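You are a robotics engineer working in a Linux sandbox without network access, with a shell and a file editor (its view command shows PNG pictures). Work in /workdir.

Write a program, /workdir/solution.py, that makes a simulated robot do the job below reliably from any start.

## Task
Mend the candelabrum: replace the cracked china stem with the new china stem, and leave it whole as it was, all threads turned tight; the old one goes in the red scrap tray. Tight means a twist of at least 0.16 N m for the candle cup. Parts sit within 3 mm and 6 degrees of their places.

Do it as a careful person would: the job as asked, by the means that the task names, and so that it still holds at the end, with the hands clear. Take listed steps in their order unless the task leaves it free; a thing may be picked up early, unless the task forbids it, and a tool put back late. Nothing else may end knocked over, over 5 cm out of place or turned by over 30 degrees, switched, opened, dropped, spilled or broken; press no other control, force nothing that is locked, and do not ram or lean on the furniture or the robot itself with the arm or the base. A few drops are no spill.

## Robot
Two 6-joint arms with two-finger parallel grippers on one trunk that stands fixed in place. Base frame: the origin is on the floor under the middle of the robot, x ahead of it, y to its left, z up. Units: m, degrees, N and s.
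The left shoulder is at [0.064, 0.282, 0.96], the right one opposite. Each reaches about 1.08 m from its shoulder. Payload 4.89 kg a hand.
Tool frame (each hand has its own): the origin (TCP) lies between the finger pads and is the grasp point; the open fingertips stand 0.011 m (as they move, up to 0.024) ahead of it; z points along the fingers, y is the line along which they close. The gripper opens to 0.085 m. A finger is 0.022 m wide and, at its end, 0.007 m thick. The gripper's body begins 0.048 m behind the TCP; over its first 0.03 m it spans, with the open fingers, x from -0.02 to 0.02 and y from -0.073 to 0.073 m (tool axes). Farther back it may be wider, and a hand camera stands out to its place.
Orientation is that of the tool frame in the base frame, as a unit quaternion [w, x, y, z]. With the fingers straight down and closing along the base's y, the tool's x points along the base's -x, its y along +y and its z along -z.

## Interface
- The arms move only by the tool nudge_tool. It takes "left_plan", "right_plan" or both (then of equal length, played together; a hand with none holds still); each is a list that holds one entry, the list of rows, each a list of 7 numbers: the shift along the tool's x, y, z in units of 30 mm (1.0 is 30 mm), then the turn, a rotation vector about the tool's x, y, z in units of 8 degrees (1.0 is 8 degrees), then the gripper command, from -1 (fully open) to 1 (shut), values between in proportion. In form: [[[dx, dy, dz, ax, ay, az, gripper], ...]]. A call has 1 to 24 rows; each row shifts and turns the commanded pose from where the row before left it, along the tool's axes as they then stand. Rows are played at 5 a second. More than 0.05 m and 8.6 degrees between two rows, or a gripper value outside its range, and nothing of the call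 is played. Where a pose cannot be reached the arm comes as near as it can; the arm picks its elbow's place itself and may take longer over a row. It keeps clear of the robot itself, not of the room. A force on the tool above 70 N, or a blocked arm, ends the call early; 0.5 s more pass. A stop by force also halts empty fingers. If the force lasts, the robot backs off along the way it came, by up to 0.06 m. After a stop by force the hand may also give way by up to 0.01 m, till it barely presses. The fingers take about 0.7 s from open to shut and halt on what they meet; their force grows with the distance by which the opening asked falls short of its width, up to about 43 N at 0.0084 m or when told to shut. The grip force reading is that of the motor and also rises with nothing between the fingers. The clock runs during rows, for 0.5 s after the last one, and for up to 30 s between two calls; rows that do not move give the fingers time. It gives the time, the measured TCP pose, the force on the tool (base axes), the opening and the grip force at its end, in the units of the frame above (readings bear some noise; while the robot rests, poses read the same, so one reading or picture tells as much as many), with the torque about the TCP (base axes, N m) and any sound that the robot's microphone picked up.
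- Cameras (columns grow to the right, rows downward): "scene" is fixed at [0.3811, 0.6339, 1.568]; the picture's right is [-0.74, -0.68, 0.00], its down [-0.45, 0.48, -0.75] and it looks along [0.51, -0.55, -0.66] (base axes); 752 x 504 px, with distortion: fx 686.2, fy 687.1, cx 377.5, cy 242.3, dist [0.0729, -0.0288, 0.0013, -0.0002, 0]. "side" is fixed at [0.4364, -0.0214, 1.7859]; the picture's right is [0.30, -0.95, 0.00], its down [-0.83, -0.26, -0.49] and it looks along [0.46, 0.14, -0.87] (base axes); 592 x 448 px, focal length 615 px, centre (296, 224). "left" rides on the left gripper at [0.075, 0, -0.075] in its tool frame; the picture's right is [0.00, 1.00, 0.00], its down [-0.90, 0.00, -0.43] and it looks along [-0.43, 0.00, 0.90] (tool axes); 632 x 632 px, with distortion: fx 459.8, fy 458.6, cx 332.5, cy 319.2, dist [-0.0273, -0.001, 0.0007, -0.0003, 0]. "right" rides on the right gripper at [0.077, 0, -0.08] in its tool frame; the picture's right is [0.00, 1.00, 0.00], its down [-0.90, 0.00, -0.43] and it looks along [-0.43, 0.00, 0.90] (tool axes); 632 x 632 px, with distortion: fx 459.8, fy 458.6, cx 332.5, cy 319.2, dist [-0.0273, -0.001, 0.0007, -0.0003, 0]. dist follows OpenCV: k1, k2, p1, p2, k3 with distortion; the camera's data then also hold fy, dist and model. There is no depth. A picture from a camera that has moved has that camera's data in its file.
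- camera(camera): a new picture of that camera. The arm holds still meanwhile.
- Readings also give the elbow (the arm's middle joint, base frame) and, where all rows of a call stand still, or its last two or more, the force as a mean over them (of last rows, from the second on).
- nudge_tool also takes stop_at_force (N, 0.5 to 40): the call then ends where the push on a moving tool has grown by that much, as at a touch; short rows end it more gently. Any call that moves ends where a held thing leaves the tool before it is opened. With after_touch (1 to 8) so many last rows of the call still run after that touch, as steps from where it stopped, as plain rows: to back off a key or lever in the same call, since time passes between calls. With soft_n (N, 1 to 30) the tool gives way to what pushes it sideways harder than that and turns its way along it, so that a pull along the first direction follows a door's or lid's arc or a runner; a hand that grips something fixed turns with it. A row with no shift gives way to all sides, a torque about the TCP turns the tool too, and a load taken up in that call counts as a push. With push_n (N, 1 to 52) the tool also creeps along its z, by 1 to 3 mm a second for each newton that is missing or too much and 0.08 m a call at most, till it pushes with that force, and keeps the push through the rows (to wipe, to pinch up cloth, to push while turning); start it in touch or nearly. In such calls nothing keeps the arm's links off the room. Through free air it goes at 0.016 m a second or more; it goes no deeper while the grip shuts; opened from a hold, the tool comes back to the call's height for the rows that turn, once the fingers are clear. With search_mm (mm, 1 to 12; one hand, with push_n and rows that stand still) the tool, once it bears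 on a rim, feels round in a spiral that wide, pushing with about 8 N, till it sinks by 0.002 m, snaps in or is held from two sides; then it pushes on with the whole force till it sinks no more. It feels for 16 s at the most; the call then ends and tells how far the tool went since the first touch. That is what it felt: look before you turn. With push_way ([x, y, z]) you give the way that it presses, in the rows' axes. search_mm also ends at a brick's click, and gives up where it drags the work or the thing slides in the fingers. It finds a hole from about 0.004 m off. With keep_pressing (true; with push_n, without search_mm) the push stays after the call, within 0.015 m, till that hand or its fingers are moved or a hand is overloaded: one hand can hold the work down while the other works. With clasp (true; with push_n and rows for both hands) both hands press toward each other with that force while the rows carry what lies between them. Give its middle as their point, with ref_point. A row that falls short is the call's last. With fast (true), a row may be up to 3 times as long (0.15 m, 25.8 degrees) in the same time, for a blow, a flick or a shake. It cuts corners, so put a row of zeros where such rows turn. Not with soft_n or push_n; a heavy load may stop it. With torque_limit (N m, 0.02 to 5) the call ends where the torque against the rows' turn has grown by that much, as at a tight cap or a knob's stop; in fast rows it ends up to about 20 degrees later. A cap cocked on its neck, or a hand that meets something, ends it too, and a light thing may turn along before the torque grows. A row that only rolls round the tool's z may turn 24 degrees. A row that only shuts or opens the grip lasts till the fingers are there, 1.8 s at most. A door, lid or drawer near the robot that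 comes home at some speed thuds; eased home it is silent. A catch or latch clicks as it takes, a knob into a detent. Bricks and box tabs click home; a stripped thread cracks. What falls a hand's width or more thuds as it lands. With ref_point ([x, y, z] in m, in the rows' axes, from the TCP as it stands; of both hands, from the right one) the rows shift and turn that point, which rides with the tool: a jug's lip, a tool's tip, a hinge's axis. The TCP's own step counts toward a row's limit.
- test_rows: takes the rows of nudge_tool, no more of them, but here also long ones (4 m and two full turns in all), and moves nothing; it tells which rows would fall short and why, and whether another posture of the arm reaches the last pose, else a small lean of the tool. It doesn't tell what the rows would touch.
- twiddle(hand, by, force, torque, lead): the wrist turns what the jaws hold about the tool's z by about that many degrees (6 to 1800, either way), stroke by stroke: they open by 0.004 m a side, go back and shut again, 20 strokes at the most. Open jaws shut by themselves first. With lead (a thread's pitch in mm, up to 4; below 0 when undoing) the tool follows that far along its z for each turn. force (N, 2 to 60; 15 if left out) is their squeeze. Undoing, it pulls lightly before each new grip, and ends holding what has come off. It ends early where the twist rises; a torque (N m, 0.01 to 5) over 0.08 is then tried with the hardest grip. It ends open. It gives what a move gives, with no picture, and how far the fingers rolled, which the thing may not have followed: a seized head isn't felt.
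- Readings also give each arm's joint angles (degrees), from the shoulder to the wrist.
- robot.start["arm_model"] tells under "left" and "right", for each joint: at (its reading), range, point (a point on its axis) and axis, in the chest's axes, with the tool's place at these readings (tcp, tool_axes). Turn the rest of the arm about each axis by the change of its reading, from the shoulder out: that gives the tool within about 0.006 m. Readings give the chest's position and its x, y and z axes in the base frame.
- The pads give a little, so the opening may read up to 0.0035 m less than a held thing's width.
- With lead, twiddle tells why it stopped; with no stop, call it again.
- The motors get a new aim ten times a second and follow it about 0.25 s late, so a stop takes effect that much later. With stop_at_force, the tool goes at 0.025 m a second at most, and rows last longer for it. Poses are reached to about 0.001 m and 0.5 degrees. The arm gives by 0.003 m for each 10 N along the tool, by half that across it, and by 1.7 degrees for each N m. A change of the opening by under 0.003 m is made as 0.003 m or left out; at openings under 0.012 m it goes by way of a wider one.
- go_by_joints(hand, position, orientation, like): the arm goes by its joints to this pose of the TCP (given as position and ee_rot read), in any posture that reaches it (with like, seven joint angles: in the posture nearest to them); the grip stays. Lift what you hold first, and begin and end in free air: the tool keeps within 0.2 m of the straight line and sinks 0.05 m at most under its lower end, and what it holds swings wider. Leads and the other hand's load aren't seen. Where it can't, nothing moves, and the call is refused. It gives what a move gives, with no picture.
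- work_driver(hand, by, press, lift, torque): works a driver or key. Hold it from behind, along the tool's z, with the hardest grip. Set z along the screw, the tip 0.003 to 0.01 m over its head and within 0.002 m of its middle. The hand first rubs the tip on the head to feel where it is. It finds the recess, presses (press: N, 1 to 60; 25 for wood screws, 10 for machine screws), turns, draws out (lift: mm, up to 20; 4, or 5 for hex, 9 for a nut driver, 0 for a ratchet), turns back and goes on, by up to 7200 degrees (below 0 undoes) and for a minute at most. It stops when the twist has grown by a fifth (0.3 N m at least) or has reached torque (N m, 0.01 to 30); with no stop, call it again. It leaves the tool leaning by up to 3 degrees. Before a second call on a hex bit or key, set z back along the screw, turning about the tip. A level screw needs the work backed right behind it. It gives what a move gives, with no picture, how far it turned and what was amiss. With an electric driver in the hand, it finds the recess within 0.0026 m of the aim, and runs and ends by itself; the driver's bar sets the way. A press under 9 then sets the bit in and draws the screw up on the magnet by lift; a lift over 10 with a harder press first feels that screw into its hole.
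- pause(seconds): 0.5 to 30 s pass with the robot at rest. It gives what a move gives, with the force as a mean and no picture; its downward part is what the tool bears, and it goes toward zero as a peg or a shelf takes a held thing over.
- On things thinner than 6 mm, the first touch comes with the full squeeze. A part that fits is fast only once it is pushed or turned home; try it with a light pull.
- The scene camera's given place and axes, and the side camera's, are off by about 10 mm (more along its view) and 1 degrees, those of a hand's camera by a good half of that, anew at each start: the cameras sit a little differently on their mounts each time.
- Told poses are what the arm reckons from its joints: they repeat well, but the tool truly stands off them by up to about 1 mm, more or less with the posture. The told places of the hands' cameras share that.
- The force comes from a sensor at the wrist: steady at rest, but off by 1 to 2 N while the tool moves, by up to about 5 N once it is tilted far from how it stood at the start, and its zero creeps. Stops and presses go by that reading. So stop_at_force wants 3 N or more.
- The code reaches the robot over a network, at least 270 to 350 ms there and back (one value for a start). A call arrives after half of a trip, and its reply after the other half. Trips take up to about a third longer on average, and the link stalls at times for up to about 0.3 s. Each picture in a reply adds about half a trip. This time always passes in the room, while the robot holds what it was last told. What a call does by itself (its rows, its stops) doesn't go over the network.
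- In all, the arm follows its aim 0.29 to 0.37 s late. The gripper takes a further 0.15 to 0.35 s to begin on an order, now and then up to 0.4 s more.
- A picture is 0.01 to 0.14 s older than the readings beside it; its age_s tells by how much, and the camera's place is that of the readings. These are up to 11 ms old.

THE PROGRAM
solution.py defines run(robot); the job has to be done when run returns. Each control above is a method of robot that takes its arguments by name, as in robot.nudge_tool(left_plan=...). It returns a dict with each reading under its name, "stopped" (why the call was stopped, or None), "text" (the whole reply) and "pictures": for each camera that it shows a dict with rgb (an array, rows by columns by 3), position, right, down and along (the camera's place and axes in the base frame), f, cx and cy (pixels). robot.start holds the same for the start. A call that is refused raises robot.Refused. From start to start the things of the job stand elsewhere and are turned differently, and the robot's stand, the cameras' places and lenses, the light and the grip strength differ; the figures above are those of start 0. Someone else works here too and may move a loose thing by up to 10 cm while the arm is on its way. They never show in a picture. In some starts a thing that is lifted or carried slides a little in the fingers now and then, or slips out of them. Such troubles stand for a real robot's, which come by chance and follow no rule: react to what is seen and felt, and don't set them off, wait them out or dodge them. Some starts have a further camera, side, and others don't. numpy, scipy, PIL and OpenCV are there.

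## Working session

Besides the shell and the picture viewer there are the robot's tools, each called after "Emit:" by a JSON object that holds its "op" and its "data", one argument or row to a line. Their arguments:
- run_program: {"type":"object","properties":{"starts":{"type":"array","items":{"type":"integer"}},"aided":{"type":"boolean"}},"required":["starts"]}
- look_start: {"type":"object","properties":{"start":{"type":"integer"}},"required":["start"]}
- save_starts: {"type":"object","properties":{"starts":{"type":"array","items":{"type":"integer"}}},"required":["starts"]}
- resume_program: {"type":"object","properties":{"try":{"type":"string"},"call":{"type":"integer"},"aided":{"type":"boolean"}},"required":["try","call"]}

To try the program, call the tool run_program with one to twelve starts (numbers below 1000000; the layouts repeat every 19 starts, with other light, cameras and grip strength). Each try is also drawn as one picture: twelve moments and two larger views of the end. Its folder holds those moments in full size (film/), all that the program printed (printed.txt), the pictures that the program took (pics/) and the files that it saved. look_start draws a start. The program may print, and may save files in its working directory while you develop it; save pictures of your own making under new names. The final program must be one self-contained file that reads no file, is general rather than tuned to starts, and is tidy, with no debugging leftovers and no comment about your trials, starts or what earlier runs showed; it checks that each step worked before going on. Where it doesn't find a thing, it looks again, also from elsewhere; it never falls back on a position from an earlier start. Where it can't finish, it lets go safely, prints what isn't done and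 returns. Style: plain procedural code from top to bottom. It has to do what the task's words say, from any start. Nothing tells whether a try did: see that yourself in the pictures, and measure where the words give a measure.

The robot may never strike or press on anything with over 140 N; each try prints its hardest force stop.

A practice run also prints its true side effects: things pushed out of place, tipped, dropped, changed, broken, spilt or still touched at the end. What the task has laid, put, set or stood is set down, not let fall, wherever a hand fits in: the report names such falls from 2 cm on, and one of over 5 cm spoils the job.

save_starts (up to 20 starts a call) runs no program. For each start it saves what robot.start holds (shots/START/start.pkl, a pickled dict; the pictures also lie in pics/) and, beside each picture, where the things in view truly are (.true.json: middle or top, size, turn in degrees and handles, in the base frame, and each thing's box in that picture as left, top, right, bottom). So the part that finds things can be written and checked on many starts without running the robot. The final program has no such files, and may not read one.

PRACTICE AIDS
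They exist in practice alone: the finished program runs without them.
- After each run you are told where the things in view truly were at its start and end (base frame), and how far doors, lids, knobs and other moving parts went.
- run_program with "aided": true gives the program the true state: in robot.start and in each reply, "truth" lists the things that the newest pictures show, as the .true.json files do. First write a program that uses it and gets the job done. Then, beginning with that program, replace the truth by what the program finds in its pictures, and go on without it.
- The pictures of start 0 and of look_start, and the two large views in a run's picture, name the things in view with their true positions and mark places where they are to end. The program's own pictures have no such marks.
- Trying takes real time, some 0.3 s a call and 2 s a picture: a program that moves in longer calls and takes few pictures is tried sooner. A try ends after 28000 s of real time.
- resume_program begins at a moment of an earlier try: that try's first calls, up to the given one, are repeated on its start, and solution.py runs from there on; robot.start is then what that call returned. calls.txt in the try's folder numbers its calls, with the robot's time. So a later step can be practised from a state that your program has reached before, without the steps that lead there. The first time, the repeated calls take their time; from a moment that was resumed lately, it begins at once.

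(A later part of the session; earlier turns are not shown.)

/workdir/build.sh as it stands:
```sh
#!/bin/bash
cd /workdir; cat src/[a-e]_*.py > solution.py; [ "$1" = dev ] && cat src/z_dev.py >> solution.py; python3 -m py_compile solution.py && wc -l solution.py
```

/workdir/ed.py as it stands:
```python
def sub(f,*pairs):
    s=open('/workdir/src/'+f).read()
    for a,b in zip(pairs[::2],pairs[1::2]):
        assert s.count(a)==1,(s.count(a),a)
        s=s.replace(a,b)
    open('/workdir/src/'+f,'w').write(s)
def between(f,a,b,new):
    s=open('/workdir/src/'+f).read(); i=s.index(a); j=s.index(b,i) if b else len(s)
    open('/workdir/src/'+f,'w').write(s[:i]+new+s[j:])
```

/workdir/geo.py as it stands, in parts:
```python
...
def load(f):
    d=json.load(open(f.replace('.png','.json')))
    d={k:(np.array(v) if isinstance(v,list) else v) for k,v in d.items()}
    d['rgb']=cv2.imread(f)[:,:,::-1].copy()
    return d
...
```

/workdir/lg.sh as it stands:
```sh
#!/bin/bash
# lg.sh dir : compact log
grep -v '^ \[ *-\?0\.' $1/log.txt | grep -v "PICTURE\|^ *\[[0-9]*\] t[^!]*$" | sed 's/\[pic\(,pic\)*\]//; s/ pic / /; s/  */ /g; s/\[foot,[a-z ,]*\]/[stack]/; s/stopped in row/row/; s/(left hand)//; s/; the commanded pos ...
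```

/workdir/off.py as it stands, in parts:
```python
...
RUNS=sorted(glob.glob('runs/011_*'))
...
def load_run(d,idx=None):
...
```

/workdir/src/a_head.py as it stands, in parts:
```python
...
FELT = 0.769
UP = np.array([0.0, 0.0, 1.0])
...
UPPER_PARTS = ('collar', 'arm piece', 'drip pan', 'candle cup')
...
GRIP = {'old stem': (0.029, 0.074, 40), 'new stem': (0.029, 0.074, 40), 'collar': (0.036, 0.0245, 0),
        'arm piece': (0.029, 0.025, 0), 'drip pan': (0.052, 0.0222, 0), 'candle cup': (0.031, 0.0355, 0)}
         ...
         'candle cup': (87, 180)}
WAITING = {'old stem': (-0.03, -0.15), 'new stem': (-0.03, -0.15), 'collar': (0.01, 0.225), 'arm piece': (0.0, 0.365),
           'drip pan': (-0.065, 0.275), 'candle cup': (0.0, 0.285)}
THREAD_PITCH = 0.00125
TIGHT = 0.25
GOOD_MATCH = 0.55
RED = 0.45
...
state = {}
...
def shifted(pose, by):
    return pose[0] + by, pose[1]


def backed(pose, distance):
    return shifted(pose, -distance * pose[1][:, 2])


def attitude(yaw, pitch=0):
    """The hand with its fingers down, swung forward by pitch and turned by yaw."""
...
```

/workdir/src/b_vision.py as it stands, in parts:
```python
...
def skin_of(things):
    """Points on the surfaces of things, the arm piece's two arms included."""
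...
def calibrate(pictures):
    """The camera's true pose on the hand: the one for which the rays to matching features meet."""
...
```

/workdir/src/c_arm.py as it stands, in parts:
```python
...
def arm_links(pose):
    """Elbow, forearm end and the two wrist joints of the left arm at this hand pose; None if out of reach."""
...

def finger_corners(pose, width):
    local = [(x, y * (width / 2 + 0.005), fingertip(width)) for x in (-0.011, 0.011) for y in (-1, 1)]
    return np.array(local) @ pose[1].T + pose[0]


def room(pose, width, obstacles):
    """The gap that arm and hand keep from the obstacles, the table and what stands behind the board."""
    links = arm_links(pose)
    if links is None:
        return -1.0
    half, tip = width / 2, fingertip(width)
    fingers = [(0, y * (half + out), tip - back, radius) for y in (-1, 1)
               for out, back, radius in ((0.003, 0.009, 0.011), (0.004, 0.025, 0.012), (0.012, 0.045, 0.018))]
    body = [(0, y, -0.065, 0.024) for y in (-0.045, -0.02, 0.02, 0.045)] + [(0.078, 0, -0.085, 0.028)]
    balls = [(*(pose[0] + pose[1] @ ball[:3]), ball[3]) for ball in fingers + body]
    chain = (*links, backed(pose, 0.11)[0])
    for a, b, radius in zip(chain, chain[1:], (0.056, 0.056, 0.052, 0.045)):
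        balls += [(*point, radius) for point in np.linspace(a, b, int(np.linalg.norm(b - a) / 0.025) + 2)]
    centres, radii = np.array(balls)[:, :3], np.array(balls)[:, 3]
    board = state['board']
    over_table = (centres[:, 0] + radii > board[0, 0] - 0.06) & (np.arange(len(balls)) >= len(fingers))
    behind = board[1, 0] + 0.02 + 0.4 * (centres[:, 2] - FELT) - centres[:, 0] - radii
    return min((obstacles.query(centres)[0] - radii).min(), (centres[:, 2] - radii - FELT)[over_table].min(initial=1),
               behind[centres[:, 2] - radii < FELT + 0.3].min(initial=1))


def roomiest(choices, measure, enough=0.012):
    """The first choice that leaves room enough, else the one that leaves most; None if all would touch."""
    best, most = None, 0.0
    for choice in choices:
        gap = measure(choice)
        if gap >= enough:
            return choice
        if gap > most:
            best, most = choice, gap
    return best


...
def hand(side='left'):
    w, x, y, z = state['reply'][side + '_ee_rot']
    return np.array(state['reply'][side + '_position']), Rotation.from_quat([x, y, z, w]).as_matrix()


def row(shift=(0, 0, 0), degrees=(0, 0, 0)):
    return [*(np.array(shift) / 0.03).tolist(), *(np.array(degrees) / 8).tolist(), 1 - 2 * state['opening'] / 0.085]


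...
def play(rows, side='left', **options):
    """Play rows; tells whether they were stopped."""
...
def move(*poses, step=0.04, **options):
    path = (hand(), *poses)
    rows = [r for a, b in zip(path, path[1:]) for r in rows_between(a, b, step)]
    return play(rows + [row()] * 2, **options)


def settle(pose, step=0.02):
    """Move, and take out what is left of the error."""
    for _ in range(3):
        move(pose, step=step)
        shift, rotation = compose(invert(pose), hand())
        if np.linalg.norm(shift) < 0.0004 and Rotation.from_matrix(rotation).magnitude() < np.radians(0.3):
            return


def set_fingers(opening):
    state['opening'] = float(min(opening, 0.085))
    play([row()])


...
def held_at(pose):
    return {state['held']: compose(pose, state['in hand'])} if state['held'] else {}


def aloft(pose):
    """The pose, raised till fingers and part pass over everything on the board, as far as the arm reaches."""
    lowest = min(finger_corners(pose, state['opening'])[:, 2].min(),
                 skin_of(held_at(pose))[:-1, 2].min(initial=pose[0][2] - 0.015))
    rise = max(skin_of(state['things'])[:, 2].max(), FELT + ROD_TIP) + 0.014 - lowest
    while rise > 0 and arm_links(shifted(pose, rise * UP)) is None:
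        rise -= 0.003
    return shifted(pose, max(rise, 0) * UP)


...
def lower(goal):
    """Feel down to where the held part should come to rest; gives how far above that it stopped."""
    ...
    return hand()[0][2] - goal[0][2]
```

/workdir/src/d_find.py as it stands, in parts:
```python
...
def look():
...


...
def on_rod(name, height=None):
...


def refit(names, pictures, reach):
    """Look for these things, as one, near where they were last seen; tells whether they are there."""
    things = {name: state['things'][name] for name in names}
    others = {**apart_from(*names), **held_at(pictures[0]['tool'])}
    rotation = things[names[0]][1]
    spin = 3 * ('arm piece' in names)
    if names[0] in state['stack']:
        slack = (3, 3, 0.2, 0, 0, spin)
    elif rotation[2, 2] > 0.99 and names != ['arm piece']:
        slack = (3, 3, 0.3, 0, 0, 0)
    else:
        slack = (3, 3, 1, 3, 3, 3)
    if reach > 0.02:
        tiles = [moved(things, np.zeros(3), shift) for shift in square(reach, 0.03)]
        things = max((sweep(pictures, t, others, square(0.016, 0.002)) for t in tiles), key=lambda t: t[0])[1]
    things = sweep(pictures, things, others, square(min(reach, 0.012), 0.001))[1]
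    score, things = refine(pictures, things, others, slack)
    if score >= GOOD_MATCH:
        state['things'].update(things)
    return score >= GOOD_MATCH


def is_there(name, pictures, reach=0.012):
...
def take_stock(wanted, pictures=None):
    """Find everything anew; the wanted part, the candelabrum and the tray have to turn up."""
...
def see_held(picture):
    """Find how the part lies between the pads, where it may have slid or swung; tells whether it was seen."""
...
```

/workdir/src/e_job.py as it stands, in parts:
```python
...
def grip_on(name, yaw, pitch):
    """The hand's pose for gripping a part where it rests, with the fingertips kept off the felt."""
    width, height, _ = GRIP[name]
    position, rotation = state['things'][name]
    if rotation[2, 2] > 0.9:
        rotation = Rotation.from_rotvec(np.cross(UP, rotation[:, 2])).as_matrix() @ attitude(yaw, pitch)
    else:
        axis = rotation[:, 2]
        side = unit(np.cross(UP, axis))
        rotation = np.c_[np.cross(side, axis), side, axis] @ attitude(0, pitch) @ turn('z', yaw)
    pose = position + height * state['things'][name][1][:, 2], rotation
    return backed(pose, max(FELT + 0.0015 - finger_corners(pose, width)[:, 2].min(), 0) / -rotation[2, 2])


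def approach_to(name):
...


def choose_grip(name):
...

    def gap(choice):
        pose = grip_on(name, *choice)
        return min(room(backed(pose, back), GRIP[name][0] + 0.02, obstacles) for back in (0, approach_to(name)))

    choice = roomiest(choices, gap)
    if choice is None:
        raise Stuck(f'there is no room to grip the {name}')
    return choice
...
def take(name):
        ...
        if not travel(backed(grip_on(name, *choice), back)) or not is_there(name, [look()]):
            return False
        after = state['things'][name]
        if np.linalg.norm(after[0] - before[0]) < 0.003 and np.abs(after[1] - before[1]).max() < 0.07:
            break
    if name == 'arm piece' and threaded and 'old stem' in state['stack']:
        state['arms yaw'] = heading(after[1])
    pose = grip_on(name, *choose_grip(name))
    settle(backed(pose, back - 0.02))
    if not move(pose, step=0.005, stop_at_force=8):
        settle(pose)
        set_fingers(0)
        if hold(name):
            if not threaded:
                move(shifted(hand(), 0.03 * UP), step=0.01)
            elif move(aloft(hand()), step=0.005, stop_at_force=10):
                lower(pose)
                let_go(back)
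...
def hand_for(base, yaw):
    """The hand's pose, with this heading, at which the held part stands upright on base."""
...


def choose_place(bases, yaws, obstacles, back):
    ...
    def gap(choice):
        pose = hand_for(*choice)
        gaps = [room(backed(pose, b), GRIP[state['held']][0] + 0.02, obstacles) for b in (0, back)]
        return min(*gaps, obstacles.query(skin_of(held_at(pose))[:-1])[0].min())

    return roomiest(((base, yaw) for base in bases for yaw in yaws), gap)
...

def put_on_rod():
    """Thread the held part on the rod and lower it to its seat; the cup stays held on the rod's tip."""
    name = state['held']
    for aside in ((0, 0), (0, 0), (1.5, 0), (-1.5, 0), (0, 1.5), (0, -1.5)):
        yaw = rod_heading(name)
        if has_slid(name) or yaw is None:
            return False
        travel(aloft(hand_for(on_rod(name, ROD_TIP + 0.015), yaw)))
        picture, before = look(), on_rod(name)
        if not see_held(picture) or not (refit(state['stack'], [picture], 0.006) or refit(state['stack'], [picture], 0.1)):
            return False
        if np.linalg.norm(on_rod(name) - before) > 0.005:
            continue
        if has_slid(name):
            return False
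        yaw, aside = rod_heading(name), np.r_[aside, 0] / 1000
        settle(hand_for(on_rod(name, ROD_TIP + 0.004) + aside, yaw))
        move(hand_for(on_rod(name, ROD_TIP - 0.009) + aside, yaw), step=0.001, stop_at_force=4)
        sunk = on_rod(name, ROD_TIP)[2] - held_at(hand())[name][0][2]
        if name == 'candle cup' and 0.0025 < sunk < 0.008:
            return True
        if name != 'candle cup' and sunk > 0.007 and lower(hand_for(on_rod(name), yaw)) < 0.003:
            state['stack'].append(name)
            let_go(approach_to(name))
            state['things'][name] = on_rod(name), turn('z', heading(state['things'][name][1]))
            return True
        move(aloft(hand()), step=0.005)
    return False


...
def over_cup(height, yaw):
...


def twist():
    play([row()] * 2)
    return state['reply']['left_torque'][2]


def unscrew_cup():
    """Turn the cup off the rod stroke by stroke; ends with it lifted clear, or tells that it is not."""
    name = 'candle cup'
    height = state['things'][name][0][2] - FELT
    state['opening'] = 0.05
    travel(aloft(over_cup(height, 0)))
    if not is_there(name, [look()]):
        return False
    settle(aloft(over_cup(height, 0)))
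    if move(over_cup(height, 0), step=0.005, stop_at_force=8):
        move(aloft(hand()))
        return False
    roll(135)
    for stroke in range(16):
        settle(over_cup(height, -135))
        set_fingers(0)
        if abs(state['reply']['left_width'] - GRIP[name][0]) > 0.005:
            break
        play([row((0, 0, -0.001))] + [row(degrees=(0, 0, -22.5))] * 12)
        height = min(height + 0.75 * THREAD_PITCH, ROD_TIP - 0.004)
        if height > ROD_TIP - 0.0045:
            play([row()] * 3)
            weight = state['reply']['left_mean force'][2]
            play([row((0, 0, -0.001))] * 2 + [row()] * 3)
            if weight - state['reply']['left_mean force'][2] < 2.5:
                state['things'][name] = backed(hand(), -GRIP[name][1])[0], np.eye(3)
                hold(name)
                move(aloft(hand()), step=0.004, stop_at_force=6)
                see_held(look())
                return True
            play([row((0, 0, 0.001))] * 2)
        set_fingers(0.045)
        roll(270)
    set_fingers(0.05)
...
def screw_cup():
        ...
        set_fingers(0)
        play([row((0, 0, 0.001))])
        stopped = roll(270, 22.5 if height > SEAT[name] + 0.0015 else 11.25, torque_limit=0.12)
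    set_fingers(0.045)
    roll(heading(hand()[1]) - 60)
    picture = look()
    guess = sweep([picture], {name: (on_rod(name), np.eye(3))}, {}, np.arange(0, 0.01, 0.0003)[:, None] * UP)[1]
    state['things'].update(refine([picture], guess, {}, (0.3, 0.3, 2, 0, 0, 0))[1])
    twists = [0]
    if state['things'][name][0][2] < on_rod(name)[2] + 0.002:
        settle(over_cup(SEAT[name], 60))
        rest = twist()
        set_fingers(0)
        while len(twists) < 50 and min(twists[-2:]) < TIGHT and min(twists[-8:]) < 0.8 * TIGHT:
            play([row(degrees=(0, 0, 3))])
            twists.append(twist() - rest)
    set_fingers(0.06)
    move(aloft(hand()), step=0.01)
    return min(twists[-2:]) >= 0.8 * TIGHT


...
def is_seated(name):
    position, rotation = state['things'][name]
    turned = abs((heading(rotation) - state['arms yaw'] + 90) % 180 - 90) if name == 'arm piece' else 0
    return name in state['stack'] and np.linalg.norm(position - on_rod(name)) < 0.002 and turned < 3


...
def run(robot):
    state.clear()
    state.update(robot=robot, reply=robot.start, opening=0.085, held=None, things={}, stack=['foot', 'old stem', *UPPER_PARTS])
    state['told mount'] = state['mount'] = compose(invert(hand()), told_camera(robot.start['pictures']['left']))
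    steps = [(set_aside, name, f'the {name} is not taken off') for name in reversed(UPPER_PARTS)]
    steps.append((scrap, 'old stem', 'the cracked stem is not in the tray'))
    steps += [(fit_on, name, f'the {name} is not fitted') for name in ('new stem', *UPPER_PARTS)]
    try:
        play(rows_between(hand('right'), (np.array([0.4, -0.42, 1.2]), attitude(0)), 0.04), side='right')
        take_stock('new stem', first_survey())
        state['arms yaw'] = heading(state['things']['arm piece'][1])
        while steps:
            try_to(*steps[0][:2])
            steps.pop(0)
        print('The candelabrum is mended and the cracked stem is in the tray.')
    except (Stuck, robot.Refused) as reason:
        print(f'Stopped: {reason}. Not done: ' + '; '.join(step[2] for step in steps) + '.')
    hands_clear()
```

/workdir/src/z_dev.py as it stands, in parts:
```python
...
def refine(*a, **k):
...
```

Emit:
{"op": "resume_program", "data": {
  "try": "013_start6",
  "call": 26,
  "aided": true
}}

```text
start 6: the program ran to its end; ended at 201 s after 124 calls; force stops 0; side effects: none; picture: runs/014_start6/film.png
truly, at the start (base frame, m): marble foot middle [0.803, 0.069, 0.859], turned -47.0 degrees; new china stem middle [0.874, 0.204, 0.809], turned 47.0 degrees; brass collar middle [0.803, 0.069, 0.891], turned -47.0 degrees; brass arm piece middle [0.803, 0.069, 0.927], turned -47.0 degrees; drip pan middle [0.803, 0.069, 0.93], turned -47.0 degrees; candle cup middle [0.803, 0.069, 0.958], turned -47.0 degrees; cracked china stem middle [0.803, 0.069, 0.843], turned -47.0 degrees; red scrap tray top [0.845, -0.238, 0.773], turned -90.0 degrees; blue felt board middle [0.821, 0.097, 0.773], turned -90.0 degrees
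truly, at the end (base frame, m): marble foot middle [0.803, 0.068, 0.859], turned -51.0 degrees; new china stem middle [0.873, 0.205, 0.809], turned 47.0 degrees; brass collar middle [0.803, 0.068, 0.891], turned -51.0 degrees; brass arm piece middle [0.803, 0.068, 0.927], turned -51.0 degrees; drip pan middle [0.803, 0.068, 0.93], turned -52.0 degrees; candle cup middle [0.803, 0.068, 0.958], turned -79.0 degrees; cracked china stem middle [0.803, 0.068, 0.843], turned -51.0 degrees; red scrap tray top [0.845, -0.238, 0.773], turned -90.0 degrees; blue felt board middle [0.821, 0.097, 0.773], turned -90.0 degrees; candelabrum leaflet middle [1.03, -0.07, 0.905], turned -90.0 degrees; red scrap tray middle [0.845, -0.238, 0.782], turned -90.0 degrees; ticket press lever middle [1.247, 0.11, 0.934], turned to -0.0 degrees (shut 0.0, open 45.0)
truly, parts that move: ticket press lever turns from 0 (shut) to 45 (open) degrees: -0 at the start, -0 to -0 on the way, -0 at the end
(-135.1, 0.02, None, []) 30.7 [-47.0, -47.0, -47.0]
-1 (-132.1, -0.1) (-132.0, -0.03)    
-1 (-129.1, -0.07) (-129.1, -0.03)    
-1 (-126.0, -0.06) (-125.9, -0.03)    
-1 (-123.0, -0.05) (-122.9, -0.02)    [-47.0, -47.0, -35.0]
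-1 (-119.9, -0.05) (-119.7, -0.03)    
-1 (-117.1, -0.06) (-117.1, -0.03)    
-1 (-113.8, -0.04) (-113.8, -0.03)    
-1 (-111.1, -0.03) (-111.0, -0.02)    [-47.0, -47.0, -23.0]
-1 (-108.0, -0.03) (-108.0, -0.01)    
-1 (-105.1, -0.04) (-105.1, -0.02)    
-1 (-101.9, -0.04) (-101.9, -0.02)    
-1 (-99.0, -0.02) (-99.0, -0.01)    [-47.0, -46.0, -11.0]
-1 (-95.8, -0.04) (-95.8, -0.03)    
-1 (-93.0, -0.03) (-93.0, -0.02)    
-1 (-89.7, -0.03) (-89.7, -0.02)    
-1 (-86.8, -0.03) (-86.8, -0.03)    [-47.0, -46.0, 1.0]
1 (-89.8, 0.04) (-89.8, 0.03)    
1 (-92.8, 0.03) (-92.8, 0.02)    
1 (-95.9, 0.03) (-95.9, 0.02)    
1 (-98.6, 0.03) (-98.8, 0.02)    [-47.0, -46.0, -11.0]
1 (-101.6, 0.04) (-101.6, 0.03)    
1 (-104.6, 0.05) (-104.6, 0.03)    
1 (-107.5, 0.05) (-107.6, 0.02)    
1 (-110.6, 0.06) (-110.7, 0.03)    [-47.0, -47.0, -23.0]
1 (-113.6, 0.07) (-113.7, 0.05)    
1 (-116.5, 0.05) (-116.7, 0.03)    
1 (-119.6, 0.07) (-119.7, 0.04)    
1 (-122.8, 0.06) (-122.8, 0.04)    [-47.0, -47.0, -35.0]
1 (-125.6, 0.08) (-125.7, 0.04)    
1 (-128.6, 0.08) (-128.7, 0.04)    
1 (-131.5, 0.09) (-131.6, 0.05)    
1 (-134.4, 0.1) (-134.6, 0.05)    [-47.0, -47.0, -47.0]
1 (-137.5, 0.14) (-137.5, 0.07)    
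1 (-140.5, 0.15) (-140.6, 0.06)    
1 (-143.5, 0.17) (-143.6, 0.09)    
1 (-146.4, 0.21) (-146.5, 0.11)    [-47.0, -47.0, -59.0]
1 (-149.3, 0.24) (-149.5, 0.13)    
1 (-152.2, 0.31) (-152.5, 0.17)    
1 (-155.0, 0.36) (-155.4, 0.2)    
1 (-158.3, 0.39) (-158.6, 0.22)    [-48.0, -48.0, -70.0]
1 (-161.0, 0.42) (-161.4, 0.24)    
1 (-164.3, 0.35) (-164.6, 0.21)    
1 (-167.3, 0.33) (-167.4, 0.2)    
1 (-170.2, 0.43) (-170.5, 0.27)    [-48.0, -49.0, -72.0]
1 (-172.9, 0.39) (-173.2, 0.26)    
1 (-175.8, 0.53) (-176.1, 0.31)    
1 (-178.9, 0.52) (-179.2, 0.33)    
1 (178.1, 0.51) (177.6, 0.31)    [-48.0, -49.0, -76.0]
1 (175.2, 0.48) (174.6, 0.25)    
1 (171.9, 0.43) (171.5, 0.29)    
1 (169.1, 0.32) (168.9, 0.18)    
1 (168.7, 0.18) (168.7, 0.12)    [-51.0, -51.0, -79.0]
(168.7, 0.07, None, [])
(168.7, 0.06, None, [])
(168.6, 0.07, None, [])
[-51.0, -51.0, -79.0]
```

```bash
cd /workdir && cat > t8.py <<'E'
import json,glob,numpy as np
for s in range(19):
    th={}
    for f in glob.glob(f'shots/{s}/pics/*.true.json'):
        for t in json.load(open(f))['things']: th[t['name']]=t
    c=lambda n: np.array(th[n].get('centre',th[n].get('top'))[:2]) if n in th else np.array([np.nan]*2)
    b=c('blue felt board'); f=c('marble foot'); 
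    print(s,'board',b,'foot-b',(f-b).round(3),'stem-b',(c('new china stem')-b).round(3),'tray-b',(c('red scrap tray')-b).round(3),'dist %.3f'%np.hypot(*(f-[.06,.42])),'yaw',th['marble foot']['yaw'],'tray dist %.3f'%np.hypot(*(c('red scrap tray')-[.06,.42])))
E
python3 t8.py
```

```text
0 board [nan nan] foot-b [nan nan] stem-b [nan nan] tray-b [nan nan] dist 0.812 yaw -122.0 tray dist 0.962
1 board [nan nan] foot-b [nan nan] stem-b [nan nan] tray-b [nan nan] dist 0.687 yaw -122.0 tray dist 0.865
2 board [nan nan] foot-b [nan nan] stem-b [nan nan] tray-b [nan nan] dist 0.734 yaw -94.0 tray dist 0.967
3 board [0.725 0.2  ] foot-b [-0.015 -0.024] stem-b [-0.052 -0.219] tray-b [ 0.025 -0.335] dist 0.694 yaw -65.0 tray dist 0.886
4 board [nan nan] foot-b [nan nan] stem-b [nan nan] tray-b [nan nan] dist 0.751 yaw -46.0 tray dist 0.965
5 board [0.725 0.1  ] foot-b [-0.053  0.021] stem-b [ 0.077 -0.127] tray-b [ 0.025 -0.335] dist 0.681 yaw -75.0 tray dist 0.951
6 board [0.821 0.097] foot-b [-0.018 -0.028] stem-b [0.053 0.107] tray-b [ 0.024 -0.335] dist 0.822 yaw -47.0 tray dist 1.024
7 board [nan nan] foot-b [nan nan] stem-b [nan nan] tray-b [nan nan] dist 0.756 yaw -130.0 tray dist 0.948
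8 board [nan nan] foot-b [nan nan] stem-b [nan nan] tray-b [nan nan] dist 0.771 yaw -128.0 tray dist 0.998
9 board [nan nan] foot-b [nan nan] stem-b [nan nan] tray-b [nan nan] dist 0.658 yaw -80.0 tray dist 0.855
10 board [nan nan] foot-b [nan nan] stem-b [nan nan] tray-b [nan nan] dist 0.822 yaw -131.0 tray dist 1.007
11 board [0.721 0.236] foot-b [-0.009  0.026] stem-b [-0.023 -0.162] tray-b [ 0.026 -0.335] dist 0.671 yaw -138.0 tray dist 0.861
12 board [nan nan] foot-b [nan nan] stem-b [nan nan] tray-b [nan nan] dist 0.871 yaw -101.0 tray dist 0.934
13 board [nan nan] foot-b [nan nan] stem-b [nan nan] tray-b [nan nan] dist 0.665 yaw -96.0 tray dist 0.855
14 board [0.86  0.144] foot-b [-0.038 -0.023] stem-b [ 0.034 -0.199] tray-b [ 0.026 -0.335] dist 0.819 yaw -71.0 tray dist 1.027
15 board [nan nan] foot-b [nan nan] stem-b [nan nan] tray-b [nan nan] dist 0.778 yaw -92.0 tray dist 0.965
16 board [nan nan] foot-b [nan nan] stem-b [nan nan] tray-b [nan nan] dist 0.723 yaw -39.0 tray dist 0.873
17 board [nan nan] foot-b [nan nan] stem-b [nan nan] tray-b [nan nan] dist 0.686 yaw -92.0 tray dist 0.901
18 board [nan nan] foot-b [nan nan] stem-b [nan nan] tray-b [nan nan] dist 0.813 yaw -113.0 tray dist 0.986
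```

View /workdir/runs/013_start5/film.png

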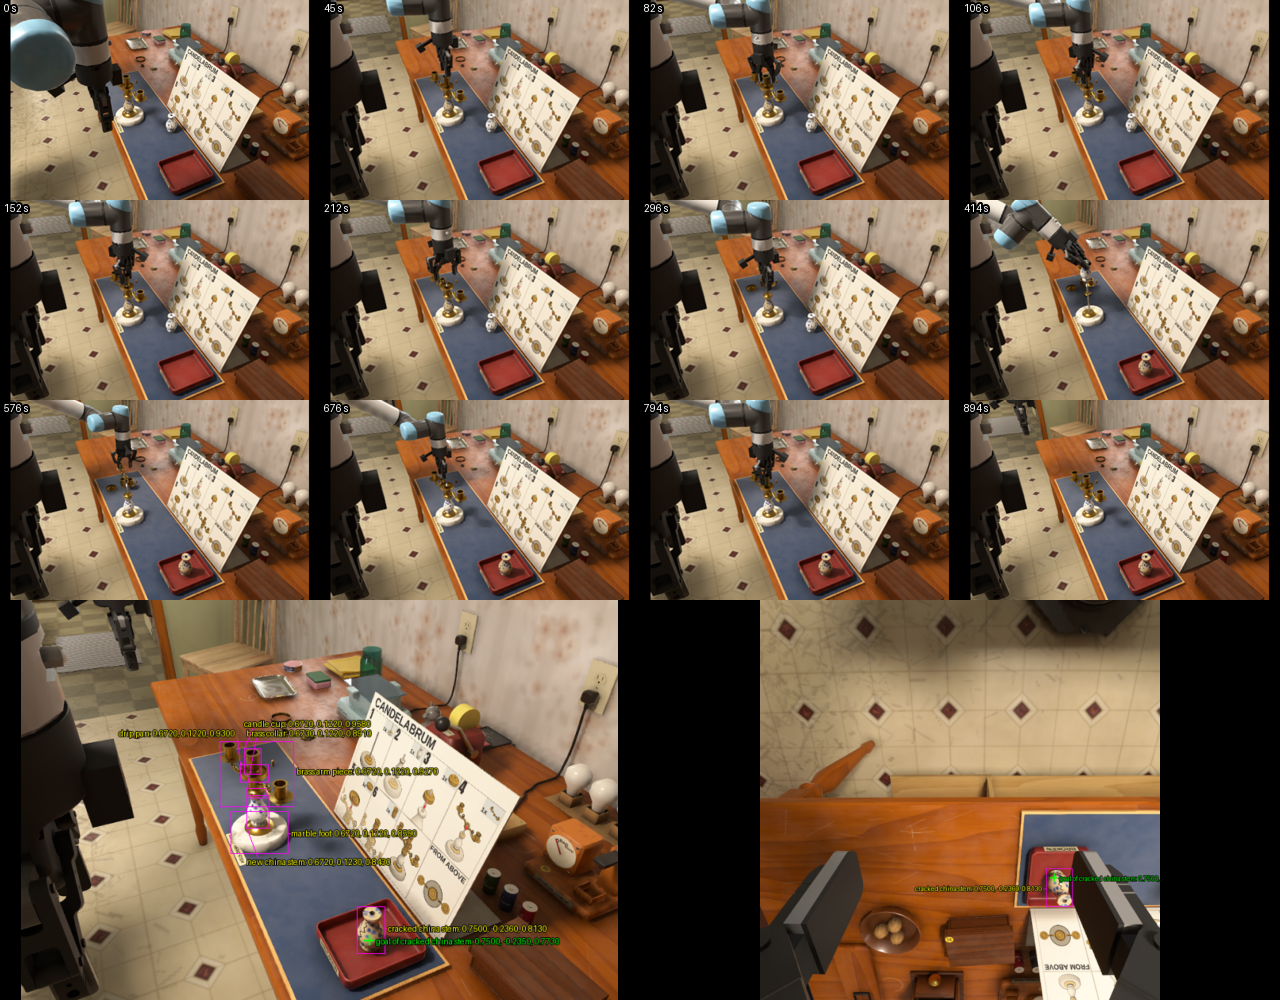

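```bash
cd /workdir && grep -v '^ \[ *-\?0\.' runs/013_start5/log.txt | awk '/> try_to fit_on new stem/{f=1} /> try_to fit_on collar/{f=0} f' | cut -c1-165 | sed 's/stopped in row/row/; s/(left hand).*//' | head -75
```

```text
> try_to fit_on new stem
 < is_seated new stem = False  
 > take new stem
  < choose_grip new stem = [-91.0771,40]  
  [189] t393.4 15r [802.9  15.1 892.3] y-91.1 p39.8 F[0.6, 1.05, 1.14] Mz-0.05 w0.0492 
  [190] PICTURE
  < refit [new stem] [pic] 0.012 = True 0.81 [801.8 -26.4 768.8] yaw -0.0 tilt 0.0 true err [-0.2  0.6 -0.2] yaw -173.0 tilt 0 
  < choose_grip new stem = [-91.0387,40]  
  [191] t395.5 3r [801.6   1.8 877.4] y-91.1 p39.8 F[0.55, 1.14, 1.26] Mz-0.06 w0.0492 
  [192] t397.1 3r [803.4   3.3 877. ] y-91.0 p40.5 F[0.47, 1.3, 1.39] Mz-0.07 w0.0492 
  [193] t398.6 3r [801.9   2.5 877.3] y-91.1 p39.8 F[0.18, 1.27, 1.14] Mz-0.02 w0.0492 
  [194] t401.9 12r [801.7 -26.6 842.9] y-91.1 p39.8 F[0.52, 1.3, 1.2] Mz-0.05 w0.0492 
  [195] t403.5 3r [801.7 -26.5 842.9] y-91.1 p39.8 F[0.54, 1.38, 1.21] Mz-0.05 w0.0492 
  [196] t405.6 1r [801.6 -26.6 843.1] y-91.1 p40.1 F[0.48, 1.31, 2.89] Mz-0.07 w0.0289 
   [197] PICTURE
  < hold new stem = True 0.80 [47.6 -0.2 56.7] yaw -91.4 tilt 139.7 
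  [198] t408.3 6r [801.7 -27.  872.2] y-91.1 p40.0 F[0.55, 1.22, -0.1] Mz-0.1 w0.0289 
  [199] PICTURE
  < see_held pic = True 0.80 [47.7 -0.2 56.6] yaw -91.4 tilt 139.8 true err [-0.1  0.9  0. ] yaw -172.0 tilt 0 
 < take = True  
 > put_on_rod
  < choose_place [[0.6721 0.1215 0.8029]] [-25.9926 -35.9926 -15.9926 -45.9926  -5.9926 -55.9926   4.0074 -65.9926  14.0074 -75.9926  24.0074 -85.9926  34.0074 -95.9
  < has_slid new stem = False  
  [200] t413.9 19r [ 671.9  121.9 1037.8] y-26.1 p40.3 F[-0.47, 0.49, 0.23] Mz0.05 w0.0289 
  [201] PICTURE
  < see_held pic = True 0.75 [47.8 -0.1 56.7] yaw -91.4 tilt 139.6 true err [-0.9  0.4 -0.4] yaw -107.0 tilt 0 
  < refit [foot] [pic] 0.006 = True 0.84 [671.6 122.1 768.9] yaw 0.2 tilt 0.0 true err [-0.4  0.1 -0.1] yaw -75.0 tilt 0 
  < has_slid new stem = False  
  < choose_place [[0.6716 0.1221 0.8029]] [-25.9692 -35.9692 -15.9692 -45.9692  -5.9692 -55.9692   4.0308 -65.9692  14.0308 -75.9692  24.0308 -85.9692  34.0308 -95.9
  [202] t416.4 3r [ 670.9  121.4 1027. ] y-26.1 p40.3 F[-0.18, 0.34, 0.42] Mz0.01 w0.0289 
  [203] t417.9 3r [ 671.2  122.2 1026.7] y-25.6 p40.3 F[-0.22, 0.45, 0.41] Mz0.03 w0.0289 
  [204] t419.4 3r [ 671.4  122.3 1027.4] y-26.1 p40.8 F[-0.34, 0.5, 0.34] Mz-0.04 w0.0289 
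  [205] t423.6 16r [ 671.2  122.  1014.2] y-26.1 p40.4 F[-0.43, 0.35, 0.55] Mz0.03 w0.0289 
   [206] t429.6 24r [670.7 122.6 898.3] y-26.2 p40.4 F[-0.7, -2.9, 1.7] Mz-0.02 w0.0289 !! row 24 
  < lower [671.1 122.1 877.1] yaw -26.0 tilt 139.6 = 0.0212  
  [207] t435.3 24r [ 670.   123.  1018.2] y-26.1 p40.4 F[-0.4, -0.1, -0.2] Mz0.04 w0.0289 
  [208] t437.5 6r [ 670.6  122.8 1038. ] y-26.1 p40.4 F[-0.28, 0.28, -0.24] Mz0.03 w0.0289 
  < choose_place [[0.6716 0.1221 0.8029]] [-25.9692 -35.9692 -15.9692 -45.9692  -5.9692 -55.9692   4.0308 -65.9692  14.0308 -75.9692  24.0308 -85.9692  34.0308 -95.9
  < has_slid new stem = False  
  [209] t439.4 5r [ 670.7  122.7 1037.6] y-25.6 p40.3 F[-0.16, 0.15, -0.25] Mz0.01 w0.0289 
  [210] PICTURE
  < see_held pic = True 0.74 [47.5 -0.2 57. ] yaw -91.4 tilt 139.8 true err [-1.2  0.6 -0.7] yaw -107.0 tilt 1 
  < refit [foot] [pic] 0.006 = True 0.83 [671.5 122.  768.9] yaw 0.2 tilt 0.0 true err [-0.5 -0.  -0.1] yaw -75.0 tilt 0 
  < has_slid new stem = False  
  < choose_place [[0.6715 0.122  0.8029]] [-25.9826 -35.9826 -15.9826 -45.9826  -5.9826 -55.9826   4.0174 -65.9826  14.0174 -75.9826  24.0174 -85.9826  34.0174 -95.9
  [211] t441.9 3r [ 670.6  121.7 1027.4] y-26.1 p39.9 F[-0.15, 0.3, 0.64] Mz-0.02 w0.0289 
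  [212] t443.4 3r [ 671.1  122.7 1027.2] y-26.1 p40.4 F[-0.37, 0.27, 0.55] Mz0.03 w0.0289 
  [213] t445.0 3r [ 670.7  121.8 1027. ] y-26.2 p40.4 F[-0.21, 0.57, 0.5] Mz-0.02 w0.0289 
  [214] t448.9 15r [ 671.2  121.2 1014.4] y-25.7 p40.0 F[-0.47, 0.64, 0.71] Mz-0.03 w0.0289 
   [215] t454.7 24r [671.8 121.9 897.8] y-25.7 p40.0 F[-0.7, 0.4, 0.9] Mz-0.01 w0.0289 
   [216] t456.6 5r [671.6 122.4 882.9] y-26.2 p40.4 F[-0.4, -0.07, 0.56] Mz0.03 w0.0289 
   [217] t459.4 13r [671.  122.6 877.4] y-25.7 p40.0 F[0.2, 0.3, 1.6] Mz-0.02 w0.0289 !! row 10 
  < lower [670.9 122.1 877.1] yaw -26.0 tilt 139.8 = 0.0003  
  [218] t460.9 1r [670.9 122.6 877.4] y-25.7 p39.9 F[-0.22, 0.2, 1.49] Mz-0.01 w0.0488 
  [219] t463.6 9r [595.5 158.1 976.3] y-25.7 p40.0 F[-0.4, 0.39, 1.22] Mz-0.02 w0.0488 
 < put_on_rod = True  
 [220] PICTURE
 < refit [foot,new stem] [pic] 0.012 = True 0.76 [672.  121.7 768.9] yaw 0.2 tilt 0.0 true err [ 0.  -0.3 -0.1] yaw -75.0 tilt 0 
 < refit [new stem] [pic] 0.001 = True 0.69 [670.2 122.8 802.9] yaw 65.3 tilt 0.0 true err [-0.8  0.8 -0.1] yaw -107.0 tilt 0 
 < is_seated new stem = False  
 < is_seated new stem = False  
 > take new stem
  < choose_grip new stem = [-25.9723,40]  
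  [221] t466.2 5r [594.8 159.3 976.9] y-26.2 p40.0 F[-0.21, 0.35, 1.47] Mz-0.01 w0.0488 
  [222] PICTURE
  < refit [foot,new stem] [pic] 0.012 = True 0.78 [672.4 121.8 768.9] yaw 0.2 tilt 0.0 true err [ 0.4 -0.2 -0.1] yaw -75.0 tilt 0 
  < refit [new stem] [pic] 0.001 = True 0.69 [670.4 122.9 803. ] yaw 65.3 tilt 0.0 true err [-0.6  0.9 -0. ] yaw -107.0 tilt 0 
  < choose_grip new stem = [-25.9499,40]  
  [223] t468.5 4r [606.8 153.8 960.6] y-25.8 p40.0 F[-0.68, 0.21, 1.56] Mz0.04 w0.0488 
  [224] t470.1 3r [606.8 153.7 961.6] y-25.8 p40.0 F[-0.57, 0.32, 1.42] Mz0.0 w0.0488 
  [225] t471.6 3r [606.7 153.7 961.6] y-26.2 p40.0 F[-0.4, 0.06, 1.44] Mz0.02 w0.0488 
  [226] t477.3 24r [671.1 123.  876.7] y-25.7 p39.9 F[-0.7, -0.1, 1.2] Mz0.06 w0.0488 
  [227] t478.4 1r [671.1 123.  876.7] y-25.7 p39.9 F[-0.87, -0.01, 1.37] Mz0.06 w0.0488 
  [228] t480.0 3r [670.3 123.2 876.9] y-25.8 p39.9 F[-0.41, 0.35, 1.17] Mz0.01 w0.0488 
  [229] t481.6 3r [670.3 123.3 876.9] y-26.2 p39.9 F[-0.32, 0.39, 1.39] Mz-0.04 w0.0488 
```

```bash
cd /workdir && ./lg.sh runs/013_start6 150 | grep -v "^ *[<>] \(stand\|put_aside\|take \|try_to = \|has_slid\|lower\)" | grep -v "force on the tool changed" | sed -n 12,200p | sed 's/true err/e/; s/ yaw [-0-9.]* tilt 0 *$//' | cut -c1-130 | head -90
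```

```text
 < refit [arm piece] 0.002 = True 0.76 [802.6 69.4 898.8] yaw -47.1 tilt 0.0 e [-0.4 0.4 -0.2]
 < find_loose new stem = True [872. 204.8 768.9] yaw -0.0 tilt 0.0 e [-2. 0.8 -0.1] yaw 47.0 tilt 0 0.76 
< take_stock = None 
> try_to set_aside candle cup
 > unscrew_cup
 < refit [stack] 0.012 = True 0.76 [802.5 69.4 769. ] yaw 0.0 tilt 0.0 e [-0.5 0.4 -0. ]
 < refit [candle cup] 0.001 = True 0.67 [802.7 69.4 937. ] yaw 0.0 tilt 0.0 e [-0.3 0.4 0.5]
 < hold candle cup = True 0.78 [-0.2 -0.5 35.9] yaw 135.0 tilt 179.1 
 < see_held = True 0.77 [-0.7 -0.6 36.3] yaw 135.0 tilt 178.8 e [-0.4 1. -0.9] yaw -136.0 tilt 1 
 < unscrew_cup = True 
 < choose_place [[ 0.817 0.384 0.769]
 < see_held = True 0.80 [-0.7 -0.5 36. ] yaw 135.0 tilt 178.6 e [0.4 0.3 0.1]
 < see_held = True 0.81 [-0.3 -0.5 35.8] yaw 135.0 tilt 178.9 e [-0. 0.7 -0.5]
 < refit [candle cup] 0.012 = True 0.79 [816.5 384.7 769. ] yaw -134.8 tilt 0.0 e [-0.5 0.7 0.5]
> try_to set_aside drip pan
 < choose_grip drip pan = [-47.0931,0] 
 < refit [stack] 0.012 = True 0.78 [802.5 69.4 769. ] yaw 0.3 tilt 0.0 e [-0.5 0.4 0. ]
 < refit [drip pan] 0.001 = True 0.77 [802.5 69.5 923. ] yaw 0.3 tilt 0.0 e [-0.5 0.5 -0. ]
 < choose_grip drip pan = [-46.8208,0] 
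 < hold drip pan = True 0.72 [ 0. 0. 22.2] yaw -46.8 tilt 179.3 
 < see_held = True 0.76 [ 0.1 -0. 22. ] yaw -46.8 tilt 179.2 e [ 0.2 1.1 -0.1] yaw -47.0 tilt 1 
 < choose_place [[ 0.752 0.374 0.769]
 < see_held = True 0.83 [ 0.1 -0. 22. ] yaw -46.8 tilt 179.4 e [-0.6 0.3 -0.1]
 < see_held = True 0.82 [ 0.1 -0. 22. ] yaw -46.8 tilt 179.4 e [-0.1 0.9 0.4]
 < refit [drip pan] 0.012 = True 0.84 [753. 374.7 769. ] yaw 46.4 tilt 0.0 e [0. 0.7 0. ]
> try_to set_aside arm piece
 < choose_grip arm piece = [-46.8208,0] 
 < refit [stack] 0.012 = True 0.72 [802.4 69.3 769.1] yaw 0.3 tilt 0.0 e [-0.6 0.3 0.1]
 < refit [arm piece] 0.001 = True 0.73 [802.6 69.4 899. ] yaw -46.8 tilt 0.0 e [-0.4 0.4 -0. ]
 < choose_grip arm piece = [-46.8264,0] 
 < hold arm piece = True 0.67 [-0.5 -0.2 25.3] yaw -0.2 tilt 179.7 
 < see_held = True 0.74 [-0.6 -0.2 25.1] yaw -0.2 tilt 179.7 e [-0.1 0.6 -0.3]
 < choose_place [[0.817 0.449 0.769]
 < see_held = True 0.61 [-0.3 -0.2 29.5] yaw -0.7 tilt 179.9 e [-0.1 0.7 0.6]
 < see_held = True 0.67 [-0.4 -0.3 29.8] yaw -0.7 tilt 179.7 e [ 0.2 0.2 -0.2]
 < refit [arm piece] 0.012 = True 0.77 [847.2 434.1 769.9] yaw -89.5 tilt 1.9 e [-0.9 0.1 -0.2] yaw -90.0 tilt 2 
> try_to set_aside collar
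 < choose_grip collar = [0,0] 
 < refit [stack] 0.012 = True 0.83 [802.3 69.6 769. ] yaw 0.3 tilt 0.0 e [-0.7 0.6 0. ]
 < refit [collar] 0.001 = True 0.75 [802.2 69.6 883. ] yaw 0.3 tilt 0.0 e [-0.8 0.6 0. ]
 < choose_grip collar = [0,0] 
 < hold collar = True 0.60 [-0.1 -0.1 24.7] yaw -0.2 tilt 179.8 
 < see_held = True 0.77 [-0.3 -0.1 25.1] yaw -0.2 tilt 179.9 e [-0.4 0.4 0.5]
 < choose_place [[ 0.812 0.294 0.769]
 < see_held = True 0.84 [-0.2 -0.1 24.8] yaw -0.2 tilt 179.8 e [-0.2 -0. 0.6]
 < see_held = True 0.82 [ 0.1 -0.1 24.5] yaw -0.2 tilt 179.9 e [-0.7 0.3 0.3]
 < refit [collar] 0.012 = True 0.91 [812.5 294.7 769.1] yaw 45.1 tilt 0.0 e [-0.5 0.7 0.1]
> try_to scrap old stem
 < choose_grip old stem = [-25.2699,40] 
 < refit [stack] 0.012 = True 0.74 [802.7 69.7 769. ] yaw 0.3 tilt 0.0 e [-0.3 0.7 -0. ]
 < refit [old stem] 0.001 = True 0.62 [801.3 70.3 803. ] yaw 0.3 tilt 0.0 e [-1.7 1.3 -0. ]
 < choose_grip old stem = [-25.2517,40] 
 < hold old stem = True 0.63 [47.5 -0.3 57.3] yaw -20.2 tilt 140.1 
 < see_held = True 0.76 [47.6 -0.3 57.2] yaw -20.2 tilt 140.0 e [-0.8 1.3 -0.7]
 > put_in_tray
 < choose_place [[ 0.846 -0.238 0.773]
 80.0656 -169.9344 90.0656 -179.9344 100.0656 -189.9344 110.0656 -199.9344 120.0656 -209.9344 130.0656 -219.9344] <scipy.spatial._
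 < see_held = True 0.84 [47.5 -0.1 57.2] yaw -20.5 tilt 140.2 e [-1. 1.8 -0.7]
 < tray_below = True 
 < see_held = True 0.81 [47.1 -0.1 57.6] yaw -20.5 tilt 140.3 e [-0.2 2.1 -0.7]
 < put_in_tray = None 
 < find_tray = True 
 < refit [old stem] 0.012 = True 0.84 [ 846.2 -238.3 773. ] yaw -14.1 tilt 0.0 e [-0.8 1.7 0. ]
 < in_tray old stem = True 
> try_to fit_on new stem
 < is_seated new stem = False 
 < choose_grip new stem = [-14.8426,40] 
 < refit [new stem] 0.012 = True 0.79 [871.9 205.5 769. ] yaw -0.0 tilt 0.0 e [-2.1 1.5 -0. ]
 < choose_grip new stem = [-14.8022,40] 
 < hold new stem = True 0.76 [46.9 0.7 57.1] yaw -10.9 tilt 140.2 
 < see_held = True 0.75 [47. 0.7 57. ] yaw -10.9 tilt 140.1 e [-1.3 1.2 -0.3]
 > put_on_rod
 < choose_place [[0.8027 0.0697 0.803 ]] [-25.2526 -35.2526 -15.2526 -45.2526 -5.2526 -55.2526 4.7474 -65.2526 14.7474 -75.2526 24
 < see_held = True 0.73 [47.2 0.8 57.1] yaw -10.7 tilt 139.4 e [-0.2 0.8 -0.5]
 < refit [foot] 0.006 = True 0.76 [802.5 69.8 769. ] yaw 0.3 tilt 0.0 e [-0.5 0.8 -0. ]
 < choose_place [[0.8025 0.0698 0.803 ]] [-25.2519 -35.2519 -15.2519 -45.2519 -5.2519 -55.2519 4.7481 -65.2519 14.7481 -75.2519 24
 < put_on_rod = True 
 < refit [stack] 0.012 = True 0.75 [802.9 69.4 768.9] yaw 0.3 tilt 0.0 e [-0.1 0.4 -0.1]
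 < refit [new stem] 0.001 = True 0.65 [801.3 70.2 802.9] yaw -10.7 tilt 0.0 e [-1.7 1.2 -0.1]
 < is_seated new stem = True 
> try_to fit_on collar
 < is_seated collar = False 
 < choose_grip collar = [30,0] 
 < refit [collar] 0.012 = True 0.89 [812.4 294.5 769.1] yaw 45.1 tilt 0.0 e [-0.6 0.5 0.1]
 < choose_grip collar = [30,0] 
 < hold collar = True 0.83 [ 0. -0.1 24.3] yaw -15.5 tilt 179.8 
 < see_held = True 0.82 [-0.1 -0.1 24.2] yaw -15.5 tilt 179.5 e [-0.7 -0.2 0.7]
 > put_on_rod
 < choose_place [[0.8029 0.0694 0.8829]] [0] <scipy.spatial._ckdtree.cKDTree object a 0.06 = [[0.8029 0.0694 0.8829],0] 
 < see_held = True 0.78 [-0.2 -0.1 24.5] yaw -15.5 tilt 179.8 e [-0.7 0.2 -0. ] yaw -38.0 tilt 1 
```

```bash
cd /workdir && cat > e1.py <<'E'
from ed import *
sub('a_head.py',
"""WAITING = {'old stem': (-0.03, -0.15), 'new stem': (-0.03, -0.15), 'collar': (0.01, 0.225), 'arm piece': (0.0, 0.365),
           'drip pan': (-0.065, 0.275), 'candle cup': (0.0, 0.285)}""",
"""WAITING = {'old stem': (-0.03, -0.15), 'new stem': (-0.03, -0.15), 'collar': (0.045, 0.22), 'arm piece': (0.0, 0.345),
           'drip pan': (-0.075, 0.225), 'candle cup': (-0.012, 0.225)}""",
"TIGHT = 0.25\n", "TIGHT, FIRM = 0.2, 0.34\n")
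sub('c_arm.py',
"def finger_corners(", '''def toward(pose, shift):
    """The pose, shifted by as much of the shift as the arm reaches."""
    shares = (share for share in np.linspace(1, 0, 81) if arm_links(shifted(pose, share * shift)) is not None)
    return shifted(pose, next(shares, 0) * shift)


def backed(pose, distance):
    return toward(pose, -distance * pose[1][:, 2])


def finger_corners(''',
"chain = (*links, backed(pose, 0.11)[0])", "chain = (*links, pose[0] - 0.11 * pose[1][:, 2])",
"def roomiest(", '''def room_to_leave(pose, name, obstacles, back):
    """The gap for a hand that opens round a part and draws back from it."""
    gap = room(pose, GRIP[name][0] + 0.02, obstacles)
    return min(gap, room(backed(pose, back), GRIP[name][0] + 0.02, obstacles)) if gap > 0 else gap


def roomiest(''',
"if np.linalg.norm(shift) < 0.0004 and Rotation.from_matrix(rotation).magnitude() < np.radians(0.3):",
"if np.linalg.norm(shift) < 0.0006 and Rotation.from_matrix(rotation).magnitude() < np.radians(0.4):",
"""    while rise > 0 and arm_links(shifted(pose, rise * UP)) is None:
        rise -= 0.003
    return shifted(pose, max(rise, 0) * UP)""", "    return toward(pose, max(rise, 0) * UP)")
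sub('a_head.py', '''def backed(pose, distance):
    return shifted(pose, -distance * pose[1][:, 2])


''', '')
sub('d_find.py',
"""    score, things = refine(pictures, things, others, slack)
    if score >= GOOD_MATCH:
        state['things'].update(things)
    return score >= GOOD_MATCH""",
"""    score, things = refine(pictures, things, others, slack)
    unmoved = np.linalg.norm(things[names[0]][0] - state['things'][names[0]][0]) < 0.002
    if score < GOOD_MATCH - 0.12 * unmoved:
        return False
    state['things'].update(things)
    return True""")
sub('e_job.py',
"""    pose = position + height * state['things'][name][1][:, 2], rotation
    return backed(pose, max(FELT + 0.0015 - finger_corners(pose, width)[:, 2].min(), 0) / -rotation[2, 2])""",
"""    pose = position + height * state['things'][name][1][:, 2], rotation
    too_deep = max(FELT + 0.0015 - finger_corners(pose, width)[:, 2].min(), 0)
    return shifted(pose, too_deep * rotation[:, 2] / rotation[2, 2])""",
"""
    def gap(choice):
        pose = grip_on(name, *choice)
        return min(room(backed(pose, back), GRIP[name][0] + 0.02, obstacles) for back in (0, approach_to(name)))

    choice = roomiest(choices, gap)
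""", """    choice = roomiest(choices, lambda c: room_to_leave(grip_on(name, *c), name, obstacles, approach_to(name)))
""",
"    settle(backed(pose, back - 0.02))\n", "    move(backed(pose, back - 0.02), step=0.02)\n",
"""        gaps = [room(backed(pose, b), GRIP[state['held']][0] + 0.02, obstacles) for b in (0, back)]
        return min(*gaps, obstacles.query(skin_of(held_at(pose))[:-1])[0].min())
""", """        for_hand = room_to_leave(pose, state['held'], obstacles, back)
        return min(for_hand, obstacles.query(skin_of(held_at(pose))[:-1])[0].min()) if for_hand > 0 else for_hand
""",
"""        if name != 'candle cup' and sunk > 0.007 and lower(hand_for(on_rod(name), yaw)) < 0.003:
""", """        if name != 'candle cup' and sunk > 0.007 and slide_home(yaw):
""",
"def put_on_rod():", '''def slide_home(yaw):
    """Lower the threaded part along the rod, easing it where it binds; tells whether it reached its seat."""
    for _ in range(4):
        if lower(hand_for(on_rod(state['held']), yaw)) < 0.003:
            return True
        move(shifted(hand(), 0.003 * UP), step=0.003)
        see_held(look())
    return False


def put_on_rod():''',
"    settle(aloft(over_cup(height, 0)))\n", "    move(aloft(over_cup(height, 0)))\n",
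"state['things'][name] = backed(hand(), -GRIP[name][1])[0], np.eye(3)", "state['things'][name] = hand()[0] - GRIP[name][1] * UP, np.eye(3)",
"    twists = [0]\n", "    twists = [0] * 12\n",
"""        rest = twist()
        set_fingers(0)
        while len(twists) < 50 and min(twists[-2:]) < TIGHT and min(twists[-8:]) < 0.8 * TIGHT:
            play([row(degrees=(0, 0, 3))])
            twists.append(twist() - rest)
""", """        rest = state['reply']['left_torque'][2]
        set_fingers(0)
        while len(twists) < 70 and twists[-2] < FIRM and twists[-12] < TIGHT:
            play([row(degrees=(0, 0, 3))])
            twists = sorted(twists + [state['reply']['left_torque'][2] - rest])
""",
"    return min(twists[-2:]) >= 0.8 * TIGHT\n", "    return twists[-2] >= TIGHT\n",
'''def twist():
    play([row()] * 2)
    return state['reply']['left_torque'][2]


''', '',
"    return name in state['stack'] and np.linalg.norm(position - on_rod(name)) < 0.002 and turned < 3",
"    return name in state['stack'] and abs(position[2] - on_rod(name)[2]) < 0.002 and turned < 3",
"np.array([0.4, -0.42, 1.2])", "np.array([0.35, -0.45, 1.05])")
E
python3 e1.py && ./build.sh dev && /usr/bin/time -v python3 - <<'E' 2>&1 | grep -i "maximum res\|runs/"
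from off import *
d=RUNS[0]
P=load_run(d,range(7))[:7]; P=[dict(p,fine=p['fine'],coarse=p['coarse']) for p in P]
state.clear(); state.update(held=None,things={},stack=['foot','old stem',*UPPER_PARTS],mount=None)
calibrate(P); take_stock('new stem',P[:7]); print(d, list(state['things']))
import resource; print('runs/ rss', resource.getrusage(resource.RUSAGE_SELF).ru_maxrss/1e3)
E
free -m
```

```text
1333 solution.py
               total        used        free      shared  buff/cache   available
Mem:            3984         323        3715          13         137        3660
Swap:              0           0           0
```

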